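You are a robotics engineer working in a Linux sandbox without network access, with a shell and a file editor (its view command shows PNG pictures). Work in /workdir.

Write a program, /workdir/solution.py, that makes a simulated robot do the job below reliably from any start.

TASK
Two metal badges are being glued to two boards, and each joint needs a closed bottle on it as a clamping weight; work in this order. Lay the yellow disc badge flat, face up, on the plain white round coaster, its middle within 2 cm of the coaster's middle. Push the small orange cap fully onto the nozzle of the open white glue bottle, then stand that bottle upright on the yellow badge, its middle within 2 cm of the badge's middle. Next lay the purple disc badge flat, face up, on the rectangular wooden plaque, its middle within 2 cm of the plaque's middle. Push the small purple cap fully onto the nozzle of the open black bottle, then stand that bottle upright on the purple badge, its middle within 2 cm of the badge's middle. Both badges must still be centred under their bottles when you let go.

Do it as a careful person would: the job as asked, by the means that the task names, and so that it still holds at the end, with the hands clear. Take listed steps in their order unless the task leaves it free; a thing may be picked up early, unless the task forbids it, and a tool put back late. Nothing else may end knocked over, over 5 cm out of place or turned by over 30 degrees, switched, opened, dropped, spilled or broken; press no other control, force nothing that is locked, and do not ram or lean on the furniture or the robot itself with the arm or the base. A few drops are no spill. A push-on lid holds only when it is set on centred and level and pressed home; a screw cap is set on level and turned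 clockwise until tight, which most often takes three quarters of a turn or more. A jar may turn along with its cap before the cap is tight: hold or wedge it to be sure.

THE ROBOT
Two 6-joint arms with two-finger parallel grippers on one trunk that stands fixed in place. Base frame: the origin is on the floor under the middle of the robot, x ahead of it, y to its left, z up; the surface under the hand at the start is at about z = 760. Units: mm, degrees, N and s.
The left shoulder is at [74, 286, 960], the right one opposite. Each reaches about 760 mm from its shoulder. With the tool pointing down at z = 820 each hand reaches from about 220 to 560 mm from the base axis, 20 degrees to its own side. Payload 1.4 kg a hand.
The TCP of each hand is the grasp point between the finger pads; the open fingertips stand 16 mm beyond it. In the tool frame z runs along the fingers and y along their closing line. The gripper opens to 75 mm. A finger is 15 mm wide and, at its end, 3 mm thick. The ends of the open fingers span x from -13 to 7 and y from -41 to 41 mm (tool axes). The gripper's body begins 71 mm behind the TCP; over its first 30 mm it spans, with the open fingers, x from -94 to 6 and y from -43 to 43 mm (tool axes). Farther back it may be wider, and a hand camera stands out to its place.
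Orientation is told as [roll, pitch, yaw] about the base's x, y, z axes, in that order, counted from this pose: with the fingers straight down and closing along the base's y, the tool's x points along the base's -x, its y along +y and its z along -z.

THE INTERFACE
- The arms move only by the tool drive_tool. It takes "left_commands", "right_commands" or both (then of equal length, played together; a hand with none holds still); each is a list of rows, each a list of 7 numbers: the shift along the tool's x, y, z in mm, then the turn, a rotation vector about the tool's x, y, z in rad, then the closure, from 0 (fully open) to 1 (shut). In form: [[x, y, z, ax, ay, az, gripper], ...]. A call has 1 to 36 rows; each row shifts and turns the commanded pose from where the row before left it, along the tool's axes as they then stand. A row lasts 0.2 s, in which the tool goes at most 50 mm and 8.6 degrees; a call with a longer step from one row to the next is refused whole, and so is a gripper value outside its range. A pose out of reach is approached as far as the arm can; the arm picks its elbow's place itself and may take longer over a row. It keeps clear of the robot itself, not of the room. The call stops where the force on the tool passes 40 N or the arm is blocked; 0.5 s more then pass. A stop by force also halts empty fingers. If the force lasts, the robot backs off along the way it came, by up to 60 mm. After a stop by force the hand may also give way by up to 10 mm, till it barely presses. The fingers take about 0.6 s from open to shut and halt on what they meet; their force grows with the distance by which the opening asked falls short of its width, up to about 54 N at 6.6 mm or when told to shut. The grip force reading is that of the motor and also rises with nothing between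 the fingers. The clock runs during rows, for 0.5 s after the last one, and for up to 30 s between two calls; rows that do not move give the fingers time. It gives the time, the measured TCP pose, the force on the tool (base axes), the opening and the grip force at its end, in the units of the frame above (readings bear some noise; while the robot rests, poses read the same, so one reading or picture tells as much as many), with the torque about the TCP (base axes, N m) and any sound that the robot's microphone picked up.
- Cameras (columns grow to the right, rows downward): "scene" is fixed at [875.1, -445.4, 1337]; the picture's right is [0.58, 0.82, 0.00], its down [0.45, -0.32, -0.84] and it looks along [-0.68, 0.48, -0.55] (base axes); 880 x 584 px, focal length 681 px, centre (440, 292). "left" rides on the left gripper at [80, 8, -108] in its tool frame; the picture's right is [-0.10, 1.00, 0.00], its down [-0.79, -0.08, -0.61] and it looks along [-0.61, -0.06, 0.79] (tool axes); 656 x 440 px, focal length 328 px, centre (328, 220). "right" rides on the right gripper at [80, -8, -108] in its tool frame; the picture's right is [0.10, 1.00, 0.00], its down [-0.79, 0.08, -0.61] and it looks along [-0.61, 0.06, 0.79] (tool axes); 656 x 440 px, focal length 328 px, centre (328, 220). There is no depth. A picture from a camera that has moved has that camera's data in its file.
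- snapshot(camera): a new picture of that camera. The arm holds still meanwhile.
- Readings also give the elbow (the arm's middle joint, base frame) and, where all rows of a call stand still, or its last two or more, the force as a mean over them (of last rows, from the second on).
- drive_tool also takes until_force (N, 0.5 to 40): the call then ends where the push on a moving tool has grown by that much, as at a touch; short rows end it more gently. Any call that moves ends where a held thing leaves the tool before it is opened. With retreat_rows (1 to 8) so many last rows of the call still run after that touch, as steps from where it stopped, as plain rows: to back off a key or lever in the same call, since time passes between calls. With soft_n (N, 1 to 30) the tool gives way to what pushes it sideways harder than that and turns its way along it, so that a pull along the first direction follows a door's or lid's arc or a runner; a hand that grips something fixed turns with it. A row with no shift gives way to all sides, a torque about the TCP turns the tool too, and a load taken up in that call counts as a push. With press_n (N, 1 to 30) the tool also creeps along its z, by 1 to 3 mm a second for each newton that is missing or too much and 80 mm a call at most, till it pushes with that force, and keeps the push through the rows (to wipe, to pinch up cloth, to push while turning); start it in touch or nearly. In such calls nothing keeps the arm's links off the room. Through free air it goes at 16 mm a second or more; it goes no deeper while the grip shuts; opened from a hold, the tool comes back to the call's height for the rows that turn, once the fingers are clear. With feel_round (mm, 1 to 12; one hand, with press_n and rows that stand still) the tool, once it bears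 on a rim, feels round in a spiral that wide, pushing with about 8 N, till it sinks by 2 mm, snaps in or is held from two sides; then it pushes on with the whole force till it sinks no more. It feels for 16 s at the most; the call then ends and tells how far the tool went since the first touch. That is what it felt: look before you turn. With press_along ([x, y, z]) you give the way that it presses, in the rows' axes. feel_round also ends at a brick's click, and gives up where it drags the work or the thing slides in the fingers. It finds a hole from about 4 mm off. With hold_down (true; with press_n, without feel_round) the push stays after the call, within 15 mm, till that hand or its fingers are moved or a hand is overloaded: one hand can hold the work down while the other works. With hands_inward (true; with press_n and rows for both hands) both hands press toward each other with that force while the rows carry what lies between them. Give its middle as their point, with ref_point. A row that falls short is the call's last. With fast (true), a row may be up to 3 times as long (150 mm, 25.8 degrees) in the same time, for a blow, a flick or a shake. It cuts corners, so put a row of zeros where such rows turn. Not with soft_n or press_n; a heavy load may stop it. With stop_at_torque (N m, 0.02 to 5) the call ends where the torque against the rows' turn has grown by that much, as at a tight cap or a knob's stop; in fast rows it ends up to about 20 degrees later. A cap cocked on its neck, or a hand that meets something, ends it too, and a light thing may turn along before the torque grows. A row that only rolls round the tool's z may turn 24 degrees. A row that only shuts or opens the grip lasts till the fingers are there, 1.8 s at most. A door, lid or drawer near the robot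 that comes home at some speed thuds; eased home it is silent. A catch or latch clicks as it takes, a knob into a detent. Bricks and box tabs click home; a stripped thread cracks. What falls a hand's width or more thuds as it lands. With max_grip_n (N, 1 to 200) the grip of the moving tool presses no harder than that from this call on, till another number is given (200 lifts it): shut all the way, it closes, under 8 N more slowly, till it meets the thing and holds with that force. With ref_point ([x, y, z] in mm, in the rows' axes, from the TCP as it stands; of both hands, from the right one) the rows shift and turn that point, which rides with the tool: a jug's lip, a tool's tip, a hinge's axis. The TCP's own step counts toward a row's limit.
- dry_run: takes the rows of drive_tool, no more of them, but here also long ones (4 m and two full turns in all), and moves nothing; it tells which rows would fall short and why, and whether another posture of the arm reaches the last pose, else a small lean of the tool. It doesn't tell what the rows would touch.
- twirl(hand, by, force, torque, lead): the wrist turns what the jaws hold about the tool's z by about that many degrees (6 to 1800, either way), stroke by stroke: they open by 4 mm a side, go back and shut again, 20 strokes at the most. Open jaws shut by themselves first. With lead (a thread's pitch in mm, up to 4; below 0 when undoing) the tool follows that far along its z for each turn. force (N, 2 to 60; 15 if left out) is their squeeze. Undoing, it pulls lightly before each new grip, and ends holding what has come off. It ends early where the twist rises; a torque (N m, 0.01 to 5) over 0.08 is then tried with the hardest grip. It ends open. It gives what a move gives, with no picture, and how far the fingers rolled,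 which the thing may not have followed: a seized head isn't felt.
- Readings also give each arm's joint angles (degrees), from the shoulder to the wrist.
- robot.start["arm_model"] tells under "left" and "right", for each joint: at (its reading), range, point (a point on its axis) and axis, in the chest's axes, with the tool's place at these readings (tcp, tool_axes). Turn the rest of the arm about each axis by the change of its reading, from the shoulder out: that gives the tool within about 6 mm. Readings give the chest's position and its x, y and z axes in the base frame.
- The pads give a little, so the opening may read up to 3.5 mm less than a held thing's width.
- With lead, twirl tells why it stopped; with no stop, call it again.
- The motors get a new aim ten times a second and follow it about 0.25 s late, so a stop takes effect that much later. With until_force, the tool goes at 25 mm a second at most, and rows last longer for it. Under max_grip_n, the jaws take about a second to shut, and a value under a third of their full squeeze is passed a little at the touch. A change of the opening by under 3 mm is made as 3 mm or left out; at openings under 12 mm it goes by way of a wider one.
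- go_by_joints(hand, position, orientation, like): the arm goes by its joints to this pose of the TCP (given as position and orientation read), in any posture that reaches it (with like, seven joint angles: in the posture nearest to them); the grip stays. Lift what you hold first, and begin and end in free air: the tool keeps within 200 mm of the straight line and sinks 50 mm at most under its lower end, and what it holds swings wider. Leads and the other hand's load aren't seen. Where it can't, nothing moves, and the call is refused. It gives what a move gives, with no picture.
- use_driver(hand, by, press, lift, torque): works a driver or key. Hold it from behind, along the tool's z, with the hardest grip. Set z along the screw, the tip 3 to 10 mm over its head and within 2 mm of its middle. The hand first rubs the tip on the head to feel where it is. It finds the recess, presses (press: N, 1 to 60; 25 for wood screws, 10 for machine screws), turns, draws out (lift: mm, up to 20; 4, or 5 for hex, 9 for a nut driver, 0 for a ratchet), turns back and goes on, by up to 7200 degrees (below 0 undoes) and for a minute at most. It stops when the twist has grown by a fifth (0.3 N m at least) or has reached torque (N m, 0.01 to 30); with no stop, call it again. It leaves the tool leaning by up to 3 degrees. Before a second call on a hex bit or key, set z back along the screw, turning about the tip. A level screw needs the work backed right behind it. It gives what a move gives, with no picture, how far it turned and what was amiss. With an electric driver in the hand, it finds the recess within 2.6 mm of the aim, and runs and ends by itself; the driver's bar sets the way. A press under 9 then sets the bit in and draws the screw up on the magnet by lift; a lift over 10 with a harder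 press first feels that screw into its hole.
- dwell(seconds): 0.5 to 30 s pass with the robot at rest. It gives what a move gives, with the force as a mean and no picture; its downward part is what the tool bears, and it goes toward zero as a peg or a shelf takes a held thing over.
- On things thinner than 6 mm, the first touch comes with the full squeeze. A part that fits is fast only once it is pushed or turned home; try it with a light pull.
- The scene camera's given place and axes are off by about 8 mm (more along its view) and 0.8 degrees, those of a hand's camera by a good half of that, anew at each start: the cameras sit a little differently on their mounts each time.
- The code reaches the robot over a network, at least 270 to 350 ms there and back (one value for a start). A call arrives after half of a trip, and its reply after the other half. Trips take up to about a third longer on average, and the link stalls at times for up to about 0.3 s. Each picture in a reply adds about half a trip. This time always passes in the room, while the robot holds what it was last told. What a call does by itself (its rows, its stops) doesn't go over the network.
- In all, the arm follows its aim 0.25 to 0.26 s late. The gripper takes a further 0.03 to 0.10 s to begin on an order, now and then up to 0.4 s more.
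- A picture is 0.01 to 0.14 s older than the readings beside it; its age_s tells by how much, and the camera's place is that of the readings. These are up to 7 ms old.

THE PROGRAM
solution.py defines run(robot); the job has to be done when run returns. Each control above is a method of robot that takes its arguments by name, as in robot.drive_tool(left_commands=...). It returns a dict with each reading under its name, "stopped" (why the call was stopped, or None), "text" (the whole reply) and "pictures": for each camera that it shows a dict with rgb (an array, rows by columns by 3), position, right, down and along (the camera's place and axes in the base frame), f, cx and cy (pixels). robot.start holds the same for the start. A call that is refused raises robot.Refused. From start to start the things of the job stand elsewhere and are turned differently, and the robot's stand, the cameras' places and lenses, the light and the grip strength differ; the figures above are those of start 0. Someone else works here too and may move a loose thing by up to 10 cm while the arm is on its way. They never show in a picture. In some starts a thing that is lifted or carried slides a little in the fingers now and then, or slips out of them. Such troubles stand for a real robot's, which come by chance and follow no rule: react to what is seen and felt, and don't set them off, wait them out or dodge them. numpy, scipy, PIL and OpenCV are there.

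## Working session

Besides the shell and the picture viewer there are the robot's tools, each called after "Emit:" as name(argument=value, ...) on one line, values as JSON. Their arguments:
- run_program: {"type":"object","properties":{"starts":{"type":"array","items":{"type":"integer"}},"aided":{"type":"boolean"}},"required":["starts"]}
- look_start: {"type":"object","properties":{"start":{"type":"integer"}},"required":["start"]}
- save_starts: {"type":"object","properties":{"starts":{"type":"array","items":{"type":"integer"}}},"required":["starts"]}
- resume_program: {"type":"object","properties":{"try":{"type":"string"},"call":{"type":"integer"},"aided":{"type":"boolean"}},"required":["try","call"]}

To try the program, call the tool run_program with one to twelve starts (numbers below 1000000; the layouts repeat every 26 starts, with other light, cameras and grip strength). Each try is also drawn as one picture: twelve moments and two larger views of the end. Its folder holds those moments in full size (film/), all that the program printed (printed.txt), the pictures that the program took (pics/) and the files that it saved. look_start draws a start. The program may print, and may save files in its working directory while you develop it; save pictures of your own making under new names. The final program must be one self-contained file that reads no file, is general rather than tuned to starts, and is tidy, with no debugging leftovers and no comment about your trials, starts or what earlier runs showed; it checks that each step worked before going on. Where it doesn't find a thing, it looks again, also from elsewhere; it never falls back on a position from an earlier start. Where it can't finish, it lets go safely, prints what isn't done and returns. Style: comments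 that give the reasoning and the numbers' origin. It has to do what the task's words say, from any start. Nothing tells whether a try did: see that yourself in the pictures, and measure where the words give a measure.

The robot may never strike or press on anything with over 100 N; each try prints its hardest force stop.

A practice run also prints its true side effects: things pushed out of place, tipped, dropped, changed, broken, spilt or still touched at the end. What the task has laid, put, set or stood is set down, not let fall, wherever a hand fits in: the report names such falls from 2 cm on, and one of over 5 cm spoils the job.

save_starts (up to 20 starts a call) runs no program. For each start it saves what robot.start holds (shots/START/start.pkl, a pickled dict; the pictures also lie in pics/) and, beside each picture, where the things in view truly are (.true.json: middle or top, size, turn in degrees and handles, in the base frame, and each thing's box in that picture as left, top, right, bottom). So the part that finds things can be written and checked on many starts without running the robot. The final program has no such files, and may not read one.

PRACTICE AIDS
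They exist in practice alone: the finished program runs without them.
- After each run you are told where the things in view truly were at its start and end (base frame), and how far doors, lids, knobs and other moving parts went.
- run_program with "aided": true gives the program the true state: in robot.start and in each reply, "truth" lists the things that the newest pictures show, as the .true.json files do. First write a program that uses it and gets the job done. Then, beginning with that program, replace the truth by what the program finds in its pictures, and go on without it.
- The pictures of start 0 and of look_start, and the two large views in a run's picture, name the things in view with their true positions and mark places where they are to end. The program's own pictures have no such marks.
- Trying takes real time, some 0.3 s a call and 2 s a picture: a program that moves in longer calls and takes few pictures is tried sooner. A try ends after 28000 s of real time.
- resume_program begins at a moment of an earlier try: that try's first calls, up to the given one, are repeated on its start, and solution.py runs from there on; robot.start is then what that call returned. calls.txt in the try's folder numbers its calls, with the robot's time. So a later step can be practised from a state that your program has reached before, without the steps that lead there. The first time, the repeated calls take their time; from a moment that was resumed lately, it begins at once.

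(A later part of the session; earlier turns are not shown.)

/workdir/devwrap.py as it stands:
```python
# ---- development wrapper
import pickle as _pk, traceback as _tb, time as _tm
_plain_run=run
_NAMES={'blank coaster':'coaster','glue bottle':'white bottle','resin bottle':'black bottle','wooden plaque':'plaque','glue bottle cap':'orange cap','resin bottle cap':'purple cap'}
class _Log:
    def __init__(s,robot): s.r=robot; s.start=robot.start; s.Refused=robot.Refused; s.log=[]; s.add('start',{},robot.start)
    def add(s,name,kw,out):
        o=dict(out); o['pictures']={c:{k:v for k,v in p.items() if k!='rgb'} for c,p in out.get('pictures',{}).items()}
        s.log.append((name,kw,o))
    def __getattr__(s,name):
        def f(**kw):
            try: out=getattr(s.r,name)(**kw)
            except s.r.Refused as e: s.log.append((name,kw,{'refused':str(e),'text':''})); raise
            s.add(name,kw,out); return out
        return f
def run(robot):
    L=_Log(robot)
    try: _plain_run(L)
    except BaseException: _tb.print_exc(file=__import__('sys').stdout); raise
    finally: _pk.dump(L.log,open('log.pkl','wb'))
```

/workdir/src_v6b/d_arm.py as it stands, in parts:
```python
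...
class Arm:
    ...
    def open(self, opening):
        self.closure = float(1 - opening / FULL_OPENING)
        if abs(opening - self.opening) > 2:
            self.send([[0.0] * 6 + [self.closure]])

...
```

```bash
cd /workdir && cat t_lost.py t_dump.py build.py inject.py ed.py replay.py; ls dumps
```

```text
"""Pretend that each thing of a kind is lost in each dumped view. usage: t_lost.py TAG kind every [files]"""
from dev import *
from PIL import Image
SRC=os.environ.get('SRC')
exec('\n\n'.join(open(f).read() for f in sorted(glob.glob(SRC+'/*.py'))) if SRC else source())
def build(s):
    rig=Rig.__new__(Rig); w=rig.world=World(); rig.things=w.things; rig.views={}; rig.setbacks=0; rig.arms={}
    w.state=s['state'].copy(); w.variance=s['variance'].astype(float)
    for n,a in s['things'].items():
        t=w.things[n]; t.known=a['known']; t.tip=a['tip']; t.floor=a['floor']; t.holder=object() if a['held'] else None
        t.cap=a['cap'] and w.things[a['cap']]; t.bottle=a['bottle'] and w.things[a['bottle']]
    v=View(dict(f=s['f'],cx=s['c'][0],cy=s['c'][1],rgb=np.array(Image.open(s['file']).convert('RGB'))),Pose(s['p'],s['axes']))
    v.camera=s['camera']; v.sort_colours(); v.too_flat=v.grazing()
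    r=cv2.imdecode(s['robot'],-1).astype(np.float32); r[r==65535]=np.inf; v.robot=r
    return rig,v
def one(args):
    f,kind,every=args; res=[]; S=pickle.load(open(f,'rb'))
    for s in S[hash(len(S))%every::every]:
        rig,v=build(s); w=rig.world; rng=np.random.default_rng(s['i'])
        for n,t in rig.things.items():
            if t.kind!=kind or not t.known or not t.loose(): continue
            place,tip,h,floor=w.place(t),t.tip,w.heading(t),t.floor
            tr=s['truth'].get(n)
            if tr and (length(np.array(tr['centre'][:2])-place)>25 or abs(tr.get('tilt',0)-np.degrees(tip))>20): continue
            P=w.pose(t).carry(surface_points(t.parts())[::7]); vis=v.visible(P,v.robot)[1].mean()
            if vis<0.15: continue
            t.touched=True; w.lose(t,place+rng.normal(0,25,2)); t0=time.process_time()
            m=rig.seek_anew(v,t); dt=time.process_time()-t0
            t.known=True; w.state[t.slot:t.slot+2]=place
            r='none' if m is None else 'ok' if length(m.place-place)<15 and (m.tip==tip or kind=='cap' and m.tip==0 and tip>2) else 'WRONG'
            res.append(dict(id=f"{s['d'][5:]}:{s['i']}",n=n,cam=s['camera'],vis=vis,r=r,floor=floor,tip=tip,dt=dt,m=m and dict(tip=m.tip,seen=m.seen,support=m.support,colour=m.colour,merit=m.merit,off=length(m.place-place)),where=s['where']))
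    return res
def report(R):
    import collections
    for key in sorted({(r['n'],r['cam']=='scene',r['floor']>760,r['tip']>0) for r in R}):
        line='%-13s scene %d raised %d tipped %d:'%key
        for lo,hi in ((.15,.5),(.5,.9),(.9,1.1)):
            c=collections.Counter(r['r'] for r in R if (r['n'],r['cam']=='scene',r['floor']>760,r['tip']>0)==key and lo<=r['vis']<hi)
            line+='  | vis>%.2f ok %3d none %3d WRONG %2d'%(lo,c['ok'],c['none'],c['WRONG'])
        print(line)
    print('time',np.mean([r['dt'] for r in R]))
if __name__=='__main__':
    from multiprocessing import Pool
    fs=sys.argv[4:] or sorted(glob.glob('dumps/*.pkl'))
    with Pool(2) as P: R=sum(P.map(one,[(f,sys.argv[2],int(sys.argv[3])) for f in fs],1),[])
    pickle.dump(R,open(f'/tmp/lost_{sys.argv[1]}_{sys.argv[2]}.pkl','wb')); report(R)
    for r in [r for r in R if r['r']=='WRONG'][:25]: print(r['id'],r['n'],r['cam'],'vis %.2f'%r['vis'],{k:round(float(x),2) for k,x in r['m'].items()})
"""Dump, for each look of a logged try, the filter's state and the view's raw data, for t_lost.py."""
import sys,io,contextlib,copy
from replay import *
def one(d):
    out=[]
    def hook(ns,rig,F,camera,seen,rec):
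        v=rig.views[camera]; w=rig.world
        k=sum(camera in e[2].get('pictures',{}) for e in F.log[:F.i])
        f=[x for x in F.files if x.endswith('_'+camera+'.png')][k]
        th={}
        for n,t in rig.things.items():
            th[n]=dict(known=t.known,tip=t.tip,floor=t.floor,held=t.holder is not None,cap=t.cap and t.cap.name,bottle=t.bottle and t.bottle.name,seen=t in seen)
        tr={n:t for n,t in F.truth.items() if t['at']==F.i}
        ok,png=cv2.imencode('.png',np.where(np.isfinite(v.robot),np.clip(v.robot,0,6e4),65535).astype(np.uint16))
        out.append(dict(d=d,i=F.i,camera=camera,file=f,f=v.focal,c=v.centre+0.5,p=v.pose.p,axes=v.pose.axes,robot=png,state=w.state.copy(),variance=w.variance.astype(np.float32),things=th,truth=tr,
            where=[x.name for x in traceback.extract_stack() if x.filename=='sol'][-3:]))
    with contextlib.redirect_stdout(io.StringIO()): replay(d,False,(),True,hook)
    pickle.dump(out,open('dumps/'+os.path.basename(d)+'.pkl','wb'))
if __name__=='__main__':
    from multiprocessing import Pool
    os.makedirs('dumps',exist_ok=True)
    ds=[d for a in sys.argv[1:] for d in sorted(glob.glob('runs/%03d_start%s'%(int(a.split(':')[0]),a.split(':')[1] if ':' in a else '*')))]
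    with Pool(2) as P: P.map(one,ds,1)
from dev import *
s=source()
if 'final' not in sys.argv: s+='\n\n'+open('devwrap.py').read()
open('solution.py','w').write(s); print(len(s.splitlines()),'lines')
"""Build a dev solution in which my own wrapper opens the fingers once, to practise recovery.
usage: inject.py START:thing:nth_send:fraction[:extra] ..."""
from dev import *
plan={}
for a in sys.argv[1:]:
    f=a.split(':'); s=pickle.load(open(f'shots/{f[0]}/start.pkl','rb'))
    plan.setdefault(tuple(round(v) for v in s['left_position'][:2]),[]).append((f[1].replace('_',' '),int(f[2]),float(f[3]),float(f[4]) if len(f)>4 else 0))
W=open('devwrap.py').read()+f'''
_PLAN={plan!r}
_log_run=run
def run(robot):
    p=np.array(robot.start['left_position'][:2]); key=min(_PLAN,key=lambda k:np.hypot(*(p-k))); todo=list(_PLAN[key]); count={{}}
    class R:
        start=robot.start; Refused=robot.Refused; arm=None
        def __getattr__(s,n): return getattr(robot,n)
        def drive_tool(s,**kw):
            arm=R.arm
            if arm.held:
                n=arm.held.name; count[n]=count.get(n,0)+1
                for t in todo:
                    if t[0]==n and t[1]==count[n]:
                        k=arm.hand+'_commands'; rows=[list(r) for r in kw[k]]; a=int(t[2]*len(rows))
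                        rows+=[[0.0]*6+[1.0] for _ in range(max(0,min(36,a+9)-len(rows)))]
                        for r in rows[a:a+4]: r[6]=max(0.0,1-(arm.opening+(t[3] or 20))/75)
                        kw[k]=rows; print('INJECTED drop of',n,'row',a,'of',len(rows))
            return robot.drive_tool(**kw)
    send=Arm.send
    def s2(self,rows,**k): R.arm=self; return send(self,rows,**k)
    Arm.send=s2
    _log_run(R())
'''
open('solution.py','w').write(source()+'\n\n'+W); print(plan)
def sub(f,old,new,cnt=1):
    f='/workdir/src/'+{'a':'a_geometry','b':'b_vision','c':'c_world','d':'d_arm','e':'e_rig','f':'f_job'}[f]+'.py'
    s=open(f).read(); assert old in s,(f,old); open(f,'w').write(s.replace(old,new,cnt))
def between(f,start,end,new):
    f='/workdir/src/'+{'a':'a_geometry','b':'b_vision','c':'c_world','d':'d_arm','e':'e_rig','f':'f_job'}[f]+'.py'
    s=open(f).read(); i=s.index(start); j=s.index(end,i) if end else len(s); open(f,'w').write(s[:i]+new+s[j:])
"""Replay a logged try through the solution that ran (or src with --src); prints what it did and saw."""
from dev import *
from PIL import Image
import traceback
np.set_printoptions(precision=1,suppress=True,linewidth=200)
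NAMES={'blank coaster':'coaster','glue bottle':'white bottle','resin bottle':'black bottle','wooden plaque':'plaque','glue bottle cap':'orange cap','resin bottle cap':'purple cap'}
class End(BaseException): pass
class Fake:
    class Refused(Exception): pass
    def __init__(s,d,verbose=True):
        s.d=d; s.log=pickle.load(open(d+'/log.pkl','rb')); s.i=0; s.truth={}; s.verbose=verbose
        s.files=sorted(glob.glob(d+'/pics/*.png')); s.start=s.fill(0); s.job=None
    def fill(s,i):
        o=dict(s.log[i][2]); o['pictures']={c:dict(p) for c,p in o.get('pictures',{}).items()}
        for c,p in o['pictures'].items():
            k=sum(c in e[2].get('pictures',{}) for e in s.log[:i])
            f=[x for x in s.files if x.endswith('_'+c+'.png')][k]
            p['rgb']=np.array(Image.open(f).convert('RGB'))
        for t in o.get('truth') or []:
            k=NAMES.get(t['name'])
            if t['name']=='badge blank':
                old={n:np.hypot(*(np.array(s.truth[n]['centre'])-t['centre'])[:2]) for n in ('yellow badge','purple badge') if n in s.truth}
                if i==0:
                    ys=sorted(x['centre'][1] for x in o['truth'] if x['name']=='badge blank'); k='yellow badge' if t['centre'][1]==ys[-1] else 'purple badge'
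                else: k=min(old,key=old.get)
            if k: s.truth[k]=dict(t,at=i)
        return o
    def __getattr__(s,name):
        def f(**kw):
            s.i+=1
            if s.i>=len(s.log): raise End('log ended')
            n,k,o=s.log[s.i]
            if n!=name or set(k)!=set(kw) or k.get('camera')!=kw.get('camera'): raise End(f'diverged at {s.i}: {n} {list(k)} vs {name} {list(kw)}')
            if 'refused' in o: raise s.Refused(o['refused'])
            return s.fill(s.i)
        return f
def replay(d,src=False,show=(),quiet=False,hook=None):
    ns={}; code=source() if src else open(d+'/solution.py').read().split('# ---- development wrapper')[0]
    exec(compile(code,'sol','exec'),ns); F=Fake(d)
    full=open(d+'/solution.py').read()
    if 'def _setup' in full:
        exec(full[full.index('_PLAN='):full.rindex('def run(robot)')].replace('_log_run=run',''),ns); ns['_setup'](F)
    pass; rec=spy(ns['World']); ims=[]
    Arm,Rig=ns['Arm'],ns['Rig']; P=(lambda *a:None) if quiet else print
    def caller():
        return '/'.join(f.name for f in traceback.extract_stack() if f.filename=='sol' and f.name not in('run','work','send','drive','bring','look','step'))
    om=Arm.move; goal={}
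    def move(self,*g,**k): goal[self]=g[-1]; return om(self,*g,**k)
    Arm.move=move
    osend=Arm.send
    def send(self,rows,**k):
        before=self.tool
        try: return osend(self,rows,**k)
        finally:
            o=F.log[min(F.i,len(F.log)-1)][2]; g=goal.pop(self,None); t=self.tool
            extra=[l for l in o['text'].split('\n') if not l.startswith(('t:','left_','right_','chest','left j','right j','truth'))]
            P(f"{F.i:3d} {self.hand[0]} t{o.get('t',0):.0f} n{len(rows)} {caller()} tcp",t.p,*(('miss',t.p-g.p,np.degrees(ns['turn_of'](t.axes@g.axes.T))) if g else ('went',t.p-before.p)),'F',self.force,'w',self.opening,*[e[:200] for e in extra])
    Arm.send=send
    olook=Rig.look
    def look(self,camera,*a,**k):
        rec.clear(); seen=olook(self,camera,*a,**k); moved=rec.pop('moved',None); w=self.world; v=self.views[camera]
        E={t.name:w.place(t)-F.truth[t.name]['centre'][:2] for t in w.standing() if t.name in F.truth}
        arm=self.arms.get(camera); txt=''
        if arm and arm.held:
            h=arm.held; pose=arm.tool*h.in_hand
            if h.name in F.truth and F.truth[h.name]['at']==F.i:
                txt+=f" HELD err {pose.carry([0,0,{'cap':13.3,'badge':3,'bottle':72}[h.kind]])-F.truth[h.name]['centre']} tilt true {F.truth[h.name].get('tilt')} est {np.degrees(np.arccos(pose.axes[2,2])):.1f}"
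            f=getattr(arm,'last_fit',None)
            if isinstance(f,tuple): f=f[0]
            if f: txt+=f" fit {(f.change*[1,1,1,57,57,57])[[0,4,2]]} sup {f.support:.2f} seen {f.seen:.2f} slid {getattr(f,'slid',0)} total {getattr(h,'slide',0):.1f}"
            else: txt+=' NOFIT'
        P(f"{F.i:3d} LOOK {camera} {caller()} err",w.error(camera)*[1,1,1,57,57,57],*(['MOVED',moved] if moved else []),' '.join(f"{''.join(x[0] for x in t.name.split())+t.name[-1]}{E.get(t.name,w.place(t))}{'' if t not in rec else '' if rec[t].support>.85 else '(%.2f)'%rec[t].support}" for t in self.things.values() if t in seen),txt,*(['UNKNOWN',u] if (u:=[t.name for t in self.things.values() if not t.known]) else []))
        if hook: hook(ns,self,F,camera,seen,rec)
        if F.i in show:
            im=overlay(self,v,F.fill(F.i)['pictures'][camera]['rgb'],rec,1.5 if len(show)>2 else 2); cv2.putText(im,str(F.i),(5,25),0,0.9,(0,255,255),2); ims.append(im)
        return seen
    Rig.look=look
    try: ns['run'](F)
    except End as e: print(e)
    except Exception: traceback.print_exc()
    if ims:
        from show import grid; grid(ims,2 if len(ims)>1 else 1,'pics/v.png')
if __name__=='__main__':
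    a=sys.argv[1].split(':'); d=glob.glob('runs/%03d_start%s'%(int(a[0]),a[1] if len(a)>1 else '*'))[0]
    replay(d,'--src' in sys.argv,[int(a) for a in sys.argv[2:] if a.isdigit()],'-q' in sys.argv)
015_start14.pkl
015_start15.pkl
015_start16.pkl
015_start18.pkl
015_start19.pkl
033_start174502.pkl
033_start285613.pkl
033_start30011.pkl
033_start396724.pkl
033_start41234.pkl
033_start507835.pkl
033_start52777.pkl
033_start618946.pkl
033_start63890.pkl
033_start729057.pkl
033_start830168.pkl
033_start941279.pkl
037_start0.pkl
037_start1.pkl
037_start10.pkl
037_start11.pkl
037_start2.pkl
037_start3.pkl
037_start4.pkl
037_start5.pkl
037_start6.pkl
037_start7.pkl
037_start8.pkl
037_start9.pkl
```

```bash
cd /workdir && python3 build.py final && time SRC=src_v6b python3 t_lost.py base bottle 2 2>&1 | tail -50
```

```text
1780 lines
black bottle  scene 0 raised 0 tipped 0:  | vis>0.15 ok   0 none  81 WRONG  3  | vis>0.50 ok  25 none  31 WRONG  3  | vis>0.90 ok 111 none   0 WRONG  0
black bottle  scene 0 raised 0 tipped 1:  | vis>0.15 ok   0 none   0 WRONG  0  | vis>0.50 ok   1 none   0 WRONG  1  | vis>0.90 ok   0 none   0 WRONG  0
black bottle  scene 0 raised 1 tipped 0:  | vis>0.15 ok   0 none   0 WRONG  0  | vis>0.50 ok   0 none   0 WRONG  0  | vis>0.90 ok  25 none   0 WRONG  0
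black bottle  scene 1 raised 0 tipped 0:  | vis>0.15 ok   2 none   1 WRONG  0  | vis>0.50 ok   7 none   2 WRONG  1  | vis>0.90 ok 123 none   0 WRONG  1
black bottle  scene 1 raised 0 tipped 1:  | vis>0.15 ok   0 none   0 WRONG  0  | vis>0.50 ok   0 none   0 WRONG  0  | vis>0.90 ok   0 none   2 WRONG  0
white bottle  scene 0 raised 0 tipped 0:  | vis>0.15 ok   0 none  34 WRONG 15  | vis>0.50 ok  27 none   2 WRONG  0  | vis>0.90 ok  92 none   3 WRONG  0
white bottle  scene 0 raised 1 tipped 0:  | vis>0.15 ok  31 none  70 WRONG 11  | vis>0.50 ok  23 none   1 WRONG  5  | vis>0.90 ok  41 none   0 WRONG  0
white bottle  scene 1 raised 0 tipped 0:  | vis>0.15 ok   0 none   1 WRONG  0  | vis>0.50 ok   6 none  18 WRONG  0  | vis>0.90 ok  45 none   0 WRONG  1
white bottle  scene 1 raised 1 tipped 0:  | vis>0.15 ok   0 none   0 WRONG  0  | vis>0.50 ok   3 none   3 WRONG  0  | vis>0.90 ok  87 none   2 WRONG  0
time 0.1923102162964932
015_start14:6 white bottle left vis 0.21 {'tip': 1.57, 'seen': 0.58, 'support': 0.62, 'colour': 0.66, 'merit': 0.2, 'off': 41.76}
015_start14:13 black bottle scene vis 0.92 {'tip': 0.0, 'seen': 0.76, 'support': 0.86, 'colour': 0.67, 'merit': 0.44, 'off': 20.21}
015_start16:0 black bottle right vis 0.54 {'tip': 1.57, 'seen': 0.53, 'support': 0.84, 'colour': 0.84, 'merit': 0.43, 'off': 63.92}
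015_start16:128 white bottle left vis 0.65 {'tip': 1.57, 'seen': 0.42, 'support': 0.79, 'colour': 0.42, 'merit': 0.17, 'off': 168.72}
015_start19:4 white bottle left vis 0.35 {'tip': 1.57, 'seen': 0.68, 'support': 0.65, 'colour': 0.56, 'merit': 0.2, 'off': 118.14}
033_start174502:0 white bottle scene vis 1.00 {'tip': 0.0, 'seen': 1.0, 'support': 0.97, 'colour': 0.93, 'merit': 0.88, 'off': 15.43}
033_start174502:6 white bottle left vis 0.28 {'tip': 1.57, 'seen': 0.6, 'support': 0.62, 'colour': 0.84, 'merit': 0.25, 'off': 23.88}
033_start285613:6 white bottle left vis 0.27 {'tip': 1.57, 'seen': 0.61, 'support': 0.61, 'colour': 0.77, 'merit': 0.22, 'off': 29.05}
033_start396724:6 white bottle left vis 0.27 {'tip': 1.57, 'seen': 0.58, 'support': 0.64, 'colour': 0.75, 'merit': 0.23, 'off': 22.29}
033_start507835:6 white bottle left vis 0.22 {'tip': 1.57, 'seen': 0.51, 'support': 0.73, 'colour': 0.8, 'merit': 0.3, 'off': 28.91}
033_start52777:6 white bottle left vis 0.22 {'tip': 1.57, 'seen': 0.46, 'support': 0.73, 'colour': 0.79, 'merit': 0.28, 'off': 25.55}
033_start618946:6 white bottle left vis 0.20 {'tip': 1.57, 'seen': 0.53, 'support': 0.69, 'colour': 0.83, 'merit': 0.29, 'off': 32.27}
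033_start618946:91 white bottle right vis 0.38 {'tip': 0.0, 'seen': 0.41, 'support': 0.71, 'colour': 0.35, 'merit': 0.11, 'off': 66.45}
033_start63890:6 white bottle left vis 0.24 {'tip': 1.57, 'seen': 0.59, 'support': 0.62, 'colour': 0.84, 'merit': 0.25, 'off': 32.21}
033_start63890:85 white bottle right vis 0.45 {'tip': 0.0, 'seen': 0.42, 'support': 0.77, 'colour': 0.7, 'merit': 0.27, 'off': 95.28}
033_start830168:6 white bottle left vis 0.25 {'tip': 1.57, 'seen': 0.6, 'support': 0.65, 'colour': 0.82, 'merit': 0.26, 'off': 30.84}
033_start830168:13 black bottle scene vis 0.55 {'tip': 0.0, 'seen': 0.61, 'support': 1.0, 'colour': 0.3, 'merit': 0.23, 'off': 28.51}
033_start830168:92 white bottle right vis 0.35 {'tip': 0.0, 'seen': 0.44, 'support': 0.67, 'colour': 0.38, 'merit': 0.11, 'off': 68.96}
033_start941279:23 white bottle left vis 0.28 {'tip': 1.57, 'seen': 0.42, 'support': 0.7, 'colour': 0.84, 'merit': 0.27, 'off': 79.85}
033_start941279:96 white bottle right vis 0.23 {'tip': 1.57, 'seen': 0.53, 'support': 0.68, 'colour': 0.87, 'merit': 0.29, 'off': 45.61}
037_start0:0 black bottle right vis 0.41 {'tip': 1.57, 'seen': 0.49, 'support': 0.73, 'colour': 0.8, 'merit': 0.3, 'off': 43.85}
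037_start0:167 white bottle right vis 0.21 {'tip': 1.57, 'seen': 0.7, 'support': 0.61, 'colour': 0.52, 'merit': 0.16, 'off': 15.29}
037_start0:178 white bottle right vis 0.72 {'tip': 0.0, 'seen': 0.49, 'support': 0.7, 'colour': 0.56, 'merit': 0.19, 'off': 57.08}
037_start0:256 white bottle right vis 0.73 {'tip': 0.0, 'seen': 0.53, 'support': 0.72, 'colour': 0.7, 'merit': 0.26, 'off': 46.36}
037_start0:321 white bottle right vis 0.23 {'tip': 1.57, 'seen': 0.6, 'support': 0.61, 'colour': 0.36, 'merit': 0.1, 'off': 10.87}
real	2m4.585s
user	3m50.868s
sys	0m2.598s
```

```bash
cd /workdir && cat > t_lost_rep.py <<'E'
import pickle,sys,numpy as np,collections
R=pickle.load(open(f'/tmp/lost_{sys.argv[1]}.pkl','rb'))
for key in ('merit','support','seen'):
    print(key)
    for tip in (0,1):
      for r0 in ('ok','WRONG'):
        v=[r['m'][key] for r in R if r['r']==r0 and (r['m']['tip']>0)==tip]
        print('  found lying' if tip else '  found upright',r0.ljust(6),np.histogram(v,np.arange(0,1.11,.1))[0])
if len(sys.argv)>2:
    for r in [r for r in R if r['r']=='WRONG' and r['m']['merit']>float(sys.argv[2])]: print(r['id'],r['n'],r['cam'],'vis %.2f'%r['vis'],{k:round(float(x),2) for k,x in r['m'].items()})
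E
python3 t_lost_rep.py base_bottle 0.3; (SRC=src_v6b python3 t_lost.py base cap 3; SRC=src_v6b python3 t_lost.py base badge 3) 2>&1 | cut -c1-190 | tail -60
```

```text
merit
  found upright ok     [  0   7  36  34  54 108 142 108 116  40   3]
  found upright WRONG  [0 4 3 1 1 0 0 0 1 0 0]
  found lying ok     [0 0 0 0 0 1 0 0 0 0 0]
  found lying WRONG  [ 0  6 17  4  2  2  0  0  0  0  0]
support
  found upright ok     [  0   0   0   0   0   0   4  13  76 477  78]
  found upright WRONG  [0 0 0 0 0 0 3 3 1 2 1]
  found lying ok     [0 0 0 0 0 0 0 0 0 1 0]
  found lying WRONG  [ 0  0  0  0  0  0 18  7  5  1  0]
seen
  found upright ok     [  0   0   0   0  50  24  24  32  43  72 403]
  found upright WRONG  [0 0 0 0 5 2 1 1 0 0 1]
  found lying ok     [0 0 0 0 0 0 0 0 0 1 0]
  found lying WRONG  [ 0  0  0  0 11 13  6  0  0  1  0]
015_start14:13 black bottle scene vis 0.92 {'tip': 0.0, 'seen': 0.76, 'support': 0.86, 'colour': 0.67, 'merit': 0.44, 'off': 20.21}
015_start16:0 black bottle right vis 0.54 {'tip': 1.57, 'seen': 0.53, 'support': 0.84, 'colour': 0.84, 'merit': 0.43, 'off': 63.92}
033_start174502:0 white bottle scene vis 1.00 {'tip': 0.0, 'seen': 1.0, 'support': 0.97, 'colour': 0.93, 'merit': 0.88, 'off': 15.43}
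033_start507835:6 white bottle left vis 0.22 {'tip': 1.57, 'seen': 0.51, 'support': 0.73, 'colour': 0.8, 'merit': 0.3, 'off': 28.91}
037_start0:332 white bottle right vis 0.37 {'tip': 1.57, 'seen': 0.49, 'support': 0.77, 'colour': 0.74, 'merit': 0.31, 'off': 125.35}
037_start11:42 black bottle left vis 0.89 {'tip': 0.0, 'seen': 0.55, 'support': 0.98, 'colour': 0.52, 'merit': 0.37, 'off': 29.63}
037_start7:223 white bottle left vis 0.53 {'tip': 1.57, 'seen': 0.48, 'support': 0.9, 'colour': 0.98, 'merit': 0.54, 'off': 84.63}
037_start7:248 white bottle right vis 0.25 {'tip': 1.57, 'seen': 0.5, 'support': 0.75, 'colour': 0.87, 'merit': 0.34, 'off': 166.31}
037_start7:267 white bottle left vis 0.51 {'tip': 1.57, 'seen': 0.48, 'support': 0.9, 'colour': 1.0, 'merit': 0.55, 'off': 82.49}
037_start8:6 white bottle left vis 0.20 {'tip': 1.57, 'seen': 0.46, 'support': 0.76, 'colour': 0.86, 'merit': 0.34, 'off': 25.88}
037_start9:0 black bottle right vis 0.53 {'tip': 1.57, 'seen': 0.55, 'support': 0.86, 'colour': 0.79, 'merit': 0.43, 'off': 57.2}
orange cap    scene 0 raised 0 tipped 0:  | vis>0.15 ok   2 none   1 WRONG  0  | vis>0.50 ok   4 none   0 WRONG  0  | vis>0.90 ok  70 none   0 WRONG  0
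orange cap    scene 0 raised 0 tipped 1:  | vis>0.15 ok   0 none   0 WRONG  0  | vis>0.50 ok   0 none   0 WRONG  0  | vis>0.90 ok   1 none   0 WRONG  0
orange cap    scene 1 raised 0 tipped 0:  | vis>0.15 ok   0 none   0 WRONG  0  | vis>0.50 ok   1 none   0 WRONG  0  | vis>0.90 ok  19 none   0 WRONG  1
orange cap    scene 1 raised 0 tipped 1:  | vis>0.15 ok   0 none   0 WRONG  0  | vis>0.50 ok   0 none   0 WRONG  0  | vis>0.90 ok   2 none   0 WRONG  0
purple cap    scene 0 raised 0 tipped 0:  | vis>0.15 ok   5 none  14 WRONG  2  | vis>0.50 ok  32 none   1 WRONG  0  | vis>0.90 ok 141 none   0 WRONG  1
purple cap    scene 1 raised 0 tipped 0:  | vis>0.15 ok   0 none   0 WRONG  0  | vis>0.50 ok   3 none   0 WRONG  0  | vis>0.90 ok  52 none   0 WRONG 12
time 0.08773815435989009
015_start15:37 purple cap scene vis 1.00 {'tip': 1.57, 'seen': 1.0, 'support': 1.0, 'colour': 1.0, 'merit': 1.0, 'off': 6.39}
015_start15:41 purple cap scene vis 1.00 {'tip': 1.57, 'seen': 1.0, 'support': 1.0, 'colour': 1.0, 'merit': 1.0, 'off': 6.48}
015_start15:44 purple cap scene vis 1.00 {'tip': 1.57, 'seen': 1.0, 'support': 1.0, 'colour': 0.99, 'merit': 0.99, 'off': 6.35}
015_start18:97 purple cap scene vis 1.00 {'tip': 1.57, 'seen': 1.0, 'support': 1.0, 'colour': 1.0, 'merit': 1.0, 'off': 6.13}
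015_start19:0 purple cap scene vis 1.00 {'tip': 1.57, 'seen': 1.0, 'support': 1.0, 'colour': 0.91, 'merit': 0.91, 'off': 3.11}
033_start30011:0 purple cap scene vis 1.00 {'tip': 1.57, 'seen': 1.0, 'support': 1.0, 'colour': 1.0, 'merit': 1.0, 'off': 3.58}
033_start30011:10 purple cap scene vis 1.00 {'tip': 1.57, 'seen': 1.0, 'support': 1.0, 'colour': 0.99, 'merit': 0.99, 'off': 4.17}
033_start30011:91 purple cap scene vis 1.00 {'tip': 1.57, 'seen': 1.0, 'support': 1.0, 'colour': 0.99, 'merit': 0.99, 'off': 4.99}
033_start507835:83 purple cap scene vis 1.00 {'tip': 1.57, 'seen': 1.0, 'support': 1.0, 'colour': 1.0, 'merit': 1.0, 'off': 6.11}
033_start941279:4 purple cap left vis 0.47 {'tip': 1.57, 'seen': 0.5, 'support': 0.96, 'colour': 1.0, 'merit': 0.65, 'off': 4.78}
037_start0:19 orange cap scene vis 1.00 {'tip': 1.57, 'seen': 1.0, 'support': 1.0, 'colour': 0.95, 'merit': 0.95, 'off': 4.18}
037_start11:13 purple cap scene vis 1.00 {'tip': 1.57, 'seen': 1.0, 'support': 1.0, 'colour': 1.0, 'merit': 1.0, 'off': 5.25}
037_start2:40 purple cap left vis 0.39 {'tip': 1.57, 'seen': 0.4, 'support': 0.81, 'colour': 1.0, 'merit': 0.42, 'off': 5.91}
037_start5:0 purple cap scene vis 1.00 {'tip': 1.57, 'seen': 1.0, 'support': 1.0, 'colour': 1.0, 'merit': 1.0, 'off': 4.4}
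037_start5:13 purple cap scene vis 1.00 {'tip': 1.57, 'seen': 1.0, 'support': 1.0, 'colour': 1.0, 'merit': 1.0, 'off': 6.64}
037_start8:87 purple cap left vis 1.00 {'tip': 1.57, 'seen': 1.0, 'support': 1.0, 'colour': 0.99, 'merit': 0.99, 'off': 9.54}
purple badge  scene 0 raised 0 tipped 0:  | vis>0.15 ok   3 none  12 WRONG  0  | vis>0.50 ok  11 none   8 WRONG  0  | vis>0.90 ok  75 none   1 WRONG  0
purple badge  scene 0 raised 1 tipped 0:  | vis>0.15 ok   1 none   7 WRONG  0  | vis>0.50 ok   0 none   2 WRONG  0  | vis>0.90 ok  91 none   5 WRONG  1
purple badge  scene 1 raised 0 tipped 0:  | vis>0.15 ok   0 none   0 WRONG  0  | vis>0.50 ok   1 none   0 WRONG  0  | vis>0.90 ok  47 none   0 WRONG  0
purple badge  scene 1 raised 1 tipped 0:  | vis>0.15 ok   1 none   1 WRONG  0  | vis>0.50 ok   0 none   1 WRONG  0  | vis>0.90 ok  45 none   0 WRONG  0
yellow badge  scene 0 raised 0 tipped 0:  | vis>0.15 ok   0 none   0 WRONG  0  | vis>0.50 ok   0 none   0 WRONG  0  | vis>0.90 ok  37 none   0 WRONG  0
yellow badge  scene 0 raised 1 tipped 0:  | vis>0.15 ok   4 none  21 WRONG  0  | vis>0.50 ok   5 none  18 WRONG  0  | vis>0.90 ok  92 none 106 WRONG  0
yellow badge  scene 1 raised 0 tipped 0:  | vis>0.15 ok   0 none   0 WRONG  0  | vis>0.50 ok   1 none   0 WRONG  0  | vis>0.90 ok   9 none   0 WRONG  0
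yellow badge  scene 1 raised 1 tipped 0:  | vis>0.15 ok   0 none   0 WRONG  0  | vis>0.50 ok   0 none   2 WRONG  0  | vis>0.90 ok  23 none  71 WRONG  0
time 0.011771735220797717
037_start0:218 purple badge right vis 0.98 {'tip': 0.0, 'seen': 0.91, 'support': 0.76, 'colour': 0.99, 'merit': 0.55, 'off': 16.88}
```

```bash
cd /workdir && python3 replay.py 37:7 2>&1 | cut -c1-210 | sed -n '175,300p' | grep -v "^ *[0-9]* [lr] t" | head -70; python3 replay.py 37:0 2>&1 | cut -c1-200 | grep -n "push_on/see\|Setback" | tail -30
```

```text
164 LOOK right push_on err [-6.2  1.7  0.4  1.5  0.8 -3.6] bbe[-4.6  0.6] pbe[-3.4  0.7] pe[-4.1  0.3]  HELD err [-5.1  1.1 -0.3] tilt true 1 est 0.6 NOFIT
172 LOOK right push_on/see/glance err [-5.8  0.4 -0.4  1.5  0.9 -3.6] bbe[-4.6  0.6] pbe[-3.3  0.8] pe[-4.   0.5] 
Bringing the black bottle to the purple badge.
175 LOOK right take/see/glance err [-4.9  2.4  0.2  2.1  1.5 -2.9] bbe[-3.8  0.8] pbe[-3.3  0.5] pe[-3.9  0.6] 
177 LOOK right take/glance err [-5.2  1.5 -0.3  2.   1.5 -3. ] bbe[-4.1  1.2] pbe[-3.3  0.5] pe[-3.9  0.6] 
181 LOOK right take err [-5.2  1.1 -1.3  2.   1.5 -3.1] pbe[-3.2  0.6] pe[-4.   0.5]  HELD err [-3.7  1.6  0.3] tilt true 1 est 1.7 NOFIT
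182 LOOK scene  err [-13.6   3.1  -6.7  -0.1  -0.   -0.6] wbe[-2.8 -0.1] cr[-2.5 -0.2] pe[-4.   0.4] 
Setback: the black bottle has slipped out of the fingers.
186 LOOK right recover err [-5.  -1.6 -1.3  1.8  1.9 -2.9] wbe[-2.8 -0.2] cr[-2.5  0. ]  UNKNOWN ['black bottle']
187 LOOK scene recover err [-13.5   3.1  -6.8  -0.1  -0.   -0.6] wbe[-2.8 -0. ] pe[-3.8  0.5](0.76)  UNKNOWN ['black bottle']
189 LOOK scene seek/look_round err [-13.4   3.   -7.   -0.1  -0.   -0.6] wbe[-2.8 -0.1] pbe[-3.5  0.6](0.64) cr[-2.5  0. ] pe[-3.9  0.4]  UNKNOWN ['black bottle']
190 LOOK left seek/look_round err [-3.5  0.8 -0.2  0.7  1.3 -1.8]   UNKNOWN ['black bottle']
191 LOOK right seek/look_round err [-4.1  3.7 -7.5  0.7  1.  -3.5] bbe[49.4 31.8](0.81) 
Setting the black bottle right.
Setback: the black bottle lies where no hand can take it.
192 LOOK scene recover err [-14.3   2.5  -7.1  -0.   -0.   -0.6] wbe[-3.3 -0.5] pbe[-4.2  0.2](0.64) cr[-3.  -0.4] pe[-4.5 -0.1]  UNKNOWN ['black bottle']
193 LOOK scene seek/look_round err [-14.2   2.4  -7.2  -0.   -0.   -0.6] wbe[-3.3 -0.6] pbe[-4.3  0.2](0.64) cr[-3.1 -0.4] pe[-4.5 -0. ]  UNKNOWN ['black bottle']
194 LOOK left seek/look_round err [-3.5  0.4 -0.3  0.7  1.3 -1.8]   UNKNOWN ['black bottle']
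195 LOOK right seek/look_round err [-4.3  3.7 -9.9  0.3  1.2 -3.5] bbe[42.6 26.7](0.80) 
Setting the black bottle right.
Setback: the black bottle lies where no hand can take it.
196 LOOK scene recover err [-14.5   2.2  -7.3  -0.   -0.   -0.6] wbe[-3.5 -0.7] pbe[-4.5  0.1](0.64) cr[-3.2 -0.6] pe[-4.8 -0.2]  UNKNOWN ['black bottle']
197 LOOK scene seek/look_round err [-14.5   2.2  -7.4  -0.   -0.   -0.6] wbe[-3.5 -0.7] pbe[-4.5  0.1](0.62) cr[-3.2 -0.6] pe[-4.8 -0.2]  UNKNOWN ['black bottle']
198 LOOK left seek/look_round err [-3.5  0.2 -0.3  0.7  1.3 -1.8]   UNKNOWN ['black bottle']
199 LOOK right seek/look_round err [-4.2  3.7 -8.9  0.5  1.2 -3.5] bbe[29.  18.3](0.84) 
Setting the black bottle right.
201 LOOK right set_right/take/see/glance err [-5.7 -2.7 -1.   1.1  1.3 -3.8] wbe[-3.7 -1. ] pbe[-3.9  0.1] cr[-3.3 -0.4] pe[-5.  -0.3] 
202 LOOK right set_right/take/see/glance err [-5.7 -2.7 -1.1  1.1  1.3 -3.9] wbe[-3.7 -1.3] pbe[-3.9  0.1] cr[-3.2 -0.5] pe[-5.  -0.3] 
Setback: something holds the right hand up.
205 LOOK right recover err [-6.2 -2.7 -2.   1.4  1.6 -3.3] cr[-3.  -0.4] 
206 LOOK scene recover err [-14.6   2.1  -7.5  -0.   -0.   -0.6]  
Setting the black bottle right.
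208 LOOK right set_right/take/see/glance err [-6.7 -0.4 -1.   1.   1.4 -3.5] wbe[-3.7 -1.4] pbe[-3.7  0. ] cr[-3.1 -0.5] pe[-5.  -0.3] 
209 LOOK right set_right/take/see/glance err [-6.7 -0.4 -1.1  1.   1.4 -3.5] wbe[-3.7 -1.5] pbe[-3.7  0.1] cr[-3.1 -0.5] pe[-5.  -0.3] 
211 LOOK right set_right/take/glance err [-5.6 -4.2 -0.8  0.9  1.4 -3.9] pbe[-3.9  0. ] cr[-3.  -0.6] pe[-4.6  0.1]  UNKNOWN ['black bottle']
Setback: the black bottle is not where it was.
213 LOOK right recover err [-6.4 -2.9 -1.4  0.9  1.4 -3.8] pbe[-3.9 -0.6] cr[-2.8 -0.9] pe[-4.6 -0. ]  UNKNOWN ['black bottle']
214 LOOK scene recover err [-14.3   2.   -7.6  -0.   -0.   -0.6]   UNKNOWN ['black bottle']
216 LOOK scene seek/look_round err [-14.3   1.9  -7.5  -0.   -0.   -0.6] wbe[-3.3 -1. ] pbe[-4.1 -0.4] cr[-2.9 -0.7] pe[-4.9  0.3]  UNKNOWN ['black bottle']
217 LOOK left seek/look_round err [-3.3  0.3 -0.2  0.7  1.3 -1.8]   UNKNOWN ['black bottle']
218 LOOK right seek/look_round err [-4.7  3.9 -0.5  2.  -0.2 -3.6] pbe[-4.  -0.4] pe[-4.6  0.4]  UNKNOWN ['black bottle']
220 LOOK left seek/look_round err [-3.2 -1.  -0.2  0.1  1.4 -1.8]   UNKNOWN ['black bottle']
221 LOOK scene seek/look_round err [-13.9   2.   -7.5  -0.   -0.   -0.6] wbe[-3.  -0.9] pbe[-3.9 -0.4] cr[-2.8 -0.6] pe[-4.6  0.4]  UNKNOWN ['black bottle']
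223 LOOK left seek/look_round err [-2.8  2.   0.6  1.1  0.4 -1.7] wbe[-2.8 -1. ] bbe[-3.2  1.8] pbe[-4.  -0.1] cr[-2.6 -0.5] pe[-4.5  0.1] 
Setting the black bottle right.
226 LOOK right set_right/take/see/glance err [-7.2 -1.   1.5  1.6  2.8 -3.1] pbe[-4.1 -1.1] pe[-4.4  1.1]  UNKNOWN ['black bottle']
Setback: the black bottle is not where it was.
228 LOOK right recover err [-7.6  0.3  0.3  1.8  2.7 -2.9] wbe[-2.9 -1. ] pbe[-4.1 -0.4] cr[-2.7 -0.9] pe[-4.6  1.3](0.85)  UNKNOWN ['black bottle']
229 LOOK scene recover err [-13.9   2.   -7.5  -0.   -0.   -0.6] wbe[-2.9 -0.9] pbe[-3.9 -0.5] cr[-2.7 -0.7] pe[-4.6  0.4]  UNKNOWN ['black bottle']
231 LOOK scene seek/look_round err [-13.8   2.   -7.5  -0.   -0.   -0.6] wbe[-2.9 -0.8] bbe[-3.6  2.1] pbe[-3.9 -0.4] cr[-2.7 -0.6] pe[-4.6  0.5] 
Setting the black bottle right.
233 LOOK right set_right/take/see/glance err [-7.2 -0.7  1.4  1.5  2.8 -3.2] pbe[-4.1 -1.2](0.84) pe[-4.4  1.1]  UNKNOWN ['black bottle']
Setback: the black bottle is not where it was.
235 LOOK right recover err [-7.6 -0.6  0.2  1.8  2.7 -3. ] wbe[-2.8 -0.9] pbe[-4.  -0.5] cr[-2.7 -1.1] pe[-4.5  1.2]  UNKNOWN ['black bottle']
236 LOOK scene recover err [-13.8   2.1  -7.4  -0.   -0.   -0.6] wbe[-2.9 -0.8] pbe[-3.9 -0.5] cr[-2.7 -0.8] pe[-4.6  0.4]  UNKNOWN ['black bottle']
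238 LOOK scene seek/look_round err [-13.7   2.1  -7.4  -0.   -0.   -0.6] wbe[-2.9 -0.8] pbe[-3.9 -0.4] cr[-2.7 -0.6] pe[-4.6  0.4]  UNKNOWN ['black bottle']
239 LOOK left seek/look_round err [-3.5  0.1  0.2  0.6  1.1 -1.7]   UNKNOWN ['black bottle']
240 LOOK right seek/look_round err [-4.6  4.2  0.5  2.  -0.1 -3.6] pbe[-3.8 -0.4] pe[-4.5  0.4]  UNKNOWN ['black bottle']
242 LOOK left seek/look_round err [-3.3 -1.2  0.1  0.1  1.3 -1.8]   UNKNOWN ['black bottle']
243 LOOK scene seek/look_round err [-13.5   2.1  -7.3  -0.   -0.   -0.6] wbe[-2.8 -0.7] pbe[-3.7 -0.4] cr[-2.6 -0.6] pe[-4.5  0.5]  UNKNOWN ['black bottle']
245 LOOK left seek/look_round err [-2.6  1.9  0.5  1.1  0.4 -1.7] wbe[-2.7 -0.9] bbe[-3.  2.] pbe[-3.8 -0.1] cr[-2.5 -0.4] pe[-4.4  0.2] 
Setting the black bottle right.
248 LOOK right set_right/take/see/glance err [-7.  -1.   1.1  1.5  2.7 -3.1] pbe[-3.9 -1.1] pe[-4.3  1.1]  UNKNOWN ['black bottle']
Setback: the black bottle is not where it was.
250 LOOK right recover err [-7.6  0.2  0.4  1.8  2.7 -3. ] wbe[-2.7 -1. ] pbe[-3.9 -0.4] cr[-2.6 -0.9] pe[-4.4  1.3](0.84)  UNKNOWN ['black bottle']
251 LOOK scene recover err [-13.4   2.1  -7.4  -0.   -0.   -0.6] wbe[-2.8 -0.8] pbe[-3.8 -0.5] cr[-2.6 -0.7] pe[-4.4  0.5]  UNKNOWN ['black bottle']
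253 LOOK scene seek/look_round err [-13.4   2.   -7.4  -0.   -0.   -0.6] wbe[-2.8 -0.7] bbe[-3.4  2.1] pbe[-3.7 -0.4] cr[-2.6 -0.6] pe[-4.5  0.5] 
Setting the black bottle right.
255 LOOK right set_right/take/see/glance err [-7.2 -0.6  1.2  1.4  2.8 -3.2] pbe[-3.9 -1.2] pe[-4.3  1.1]  UNKNOWN ['black bottle']
Setback: the black bottle is not where it was.
269:240 LOOK right push_on/see/glance err [-5.8  3.7  0.4  1.8  1.1 -2.8] pbe[-2.8  1. ] pe[-3.6  1. ]  HELD err [-3.4  2.1 -0.1] tilt true 2 est 0.7 NOFIT
270:241 LOOK right push_on/see/glance err [-6.3  3.7  0.8  1.7  1.1 -2.9] pbe[-2.8  0.9] pe[-3.6  0.9]  HELD err [-3.8  2.1  0.2] tilt true 2 est 0.7 NOFIT
271:Setback: the black bottle does not show where it should be.
296:265 LOOK right push_on/see/glance err [-4.   0.4 -2.   1.5 -0.1 -2.7]   HELD err [-5.4  0.3 -1.2] tilt true 1 est 2.2 NOFIT
297:266 LOOK right push_on/see/glance err [-4.   0.4 -2.   1.5 -0.1 -2.7]   HELD err [-5.4  0.3 -1.2] tilt true 1 est 2.1 NOFIT
298:Setback: the black bottle does not show where it should be.
304:271 LOOK right push_on/see/glance err [-4.9  1.  -2.   1.6  0.7 -2.8]   HELD err [-3.8 -0.2 -1.8] tilt true 1 est 1.9 NOFIT
305:272 LOOK right push_on/see/glance err [-4.9  1.  -2.   1.6  0.7 -2.8]   HELD err [-3.6 -0.2 -1.8] tilt true 1 est 2.1 NOFIT
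306:Setback: the black bottle does not show where it should be.
312:277 LOOK right push_on/see/glance err [-4.8  0.9 -2.1  1.7  0.7 -2.7]   HELD err [-3.2  1.5 -1.6] tilt true 1 est 0.2 NOFIT
313:278 LOOK right push_on/see/glance err [-4.8  0.9 -2.1  1.7  0.7 -2.7]   HELD err [-3.5  1.5 -1.6] tilt true 1 est 0.2 NOFIT
314:Setback: the black bottle does not show where it should be.
340:303 LOOK right push_on/see/glance err [-6.2  3.   0.8  1.7  1.1 -3. ] pbe[-2.8  0.4] pe[-3.5  0.4]  HELD err [-3.9  1.9  0.3] tilt true 1 est 0.3 NOFIT
341:304 LOOK right push_on/see/glance err [-6.6  3.1  1.1  1.7  1.  -3. ] pbe[-2.7  0.3] pe[-3.4  0.2]  HELD err [-4.2  1.9  0.5] tilt true 1 est 0.4 NOFIT
342:Setback: the black bottle does not show where it should be.
348:309 LOOK right push_on/see/glance err [-4.3  0.8 -0.6  1.5 -0.2 -2.9]   HELD err [-4.  2. -1.] tilt true 1 est 0.3 NOFIT
349:310 LOOK right push_on/see/glance err [-4.3  0.8 -0.6  1.5 -0.2 -2.9]   HELD err [-4.   2.1 -1.1] tilt true 1 est 0.2 NOFIT
350:Setback: the black bottle does not show where it should be.
357:316 LOOK right push_on/see/glance err [-5.1  1.  -1.3  1.7  0.6 -2.8]   HELD err [-3.7 -0.7 -1.8] tilt true 0 est 0.9 NOFIT
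358:317 LOOK right push_on/see/glance err [-5.1  1.  -1.3  1.7  0.6 -2.8]   HELD err [-3.5 -0.7 -2.1] tilt true 0 est 1.2 NOFIT
359:Setback: the black bottle does not show where it should be.
385:342 LOOK right push_on/see/glance err [-5.   0.4 -2.2  1.6  0.7 -2.8]   HELD err [-3.6 -1.3 -2.7] tilt true 0 est 1.0 NOFIT
386:343 LOOK right push_on/see/glance err [-5.   0.4 -2.2  1.6  0.7 -2.8]   HELD err [-3.5 -1.3 -2.8] tilt true 0 est 1.1 NOFIT
387:Setback: the black bottle does not show where it should be.
394:349 LOOK right push_on/see/glance err [-6.5  2.6  0.8  1.8  1.1 -3. ] pbe[-2.8 -0.2] pe[-3.5 -0.2]  HELD err [-3.8  0.7  0.6] tilt true 1 est 1.0 NOFIT
395:350 LOOK right push_on/see/glance err [-7.   2.6  1.3  1.7  1.  -3.1] pbe[-2.7 -0.2] pe[-3.5 -0.2]  HELD err [-4.2  0.7  1.1] tilt true 1 est 1.0 NOFIT
396:Setback: the black bottle does not show where it should be.
402:355 LOOK right push_on/see/glance err [-4.5  0.4 -0.5  1.4 -0.1 -3. ]   HELD err [-5.3  1.4 -0.1] tilt true 0 est 0.8 NOFIT
403:356 LOOK right push_on/see/glance err [-4.5  0.4 -0.5  1.4 -0.1 -3. ]   HELD err [-5.4  1.4 -0.1] tilt true 0 est 0.8 NOFIT
404:Setback: the black bottle does not show where it should be.
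```

```bash
cd /workdir && python3 replay.py 37:7 -q 186 189 191 226 >/dev/null 2>&1; cp pics/v.png pics/v1.png; python3 replay.py 37:0 -q 240 265 >/dev/null 2>&1; cp pics/v.png pics/v2.png
```

```text
(no output)
```

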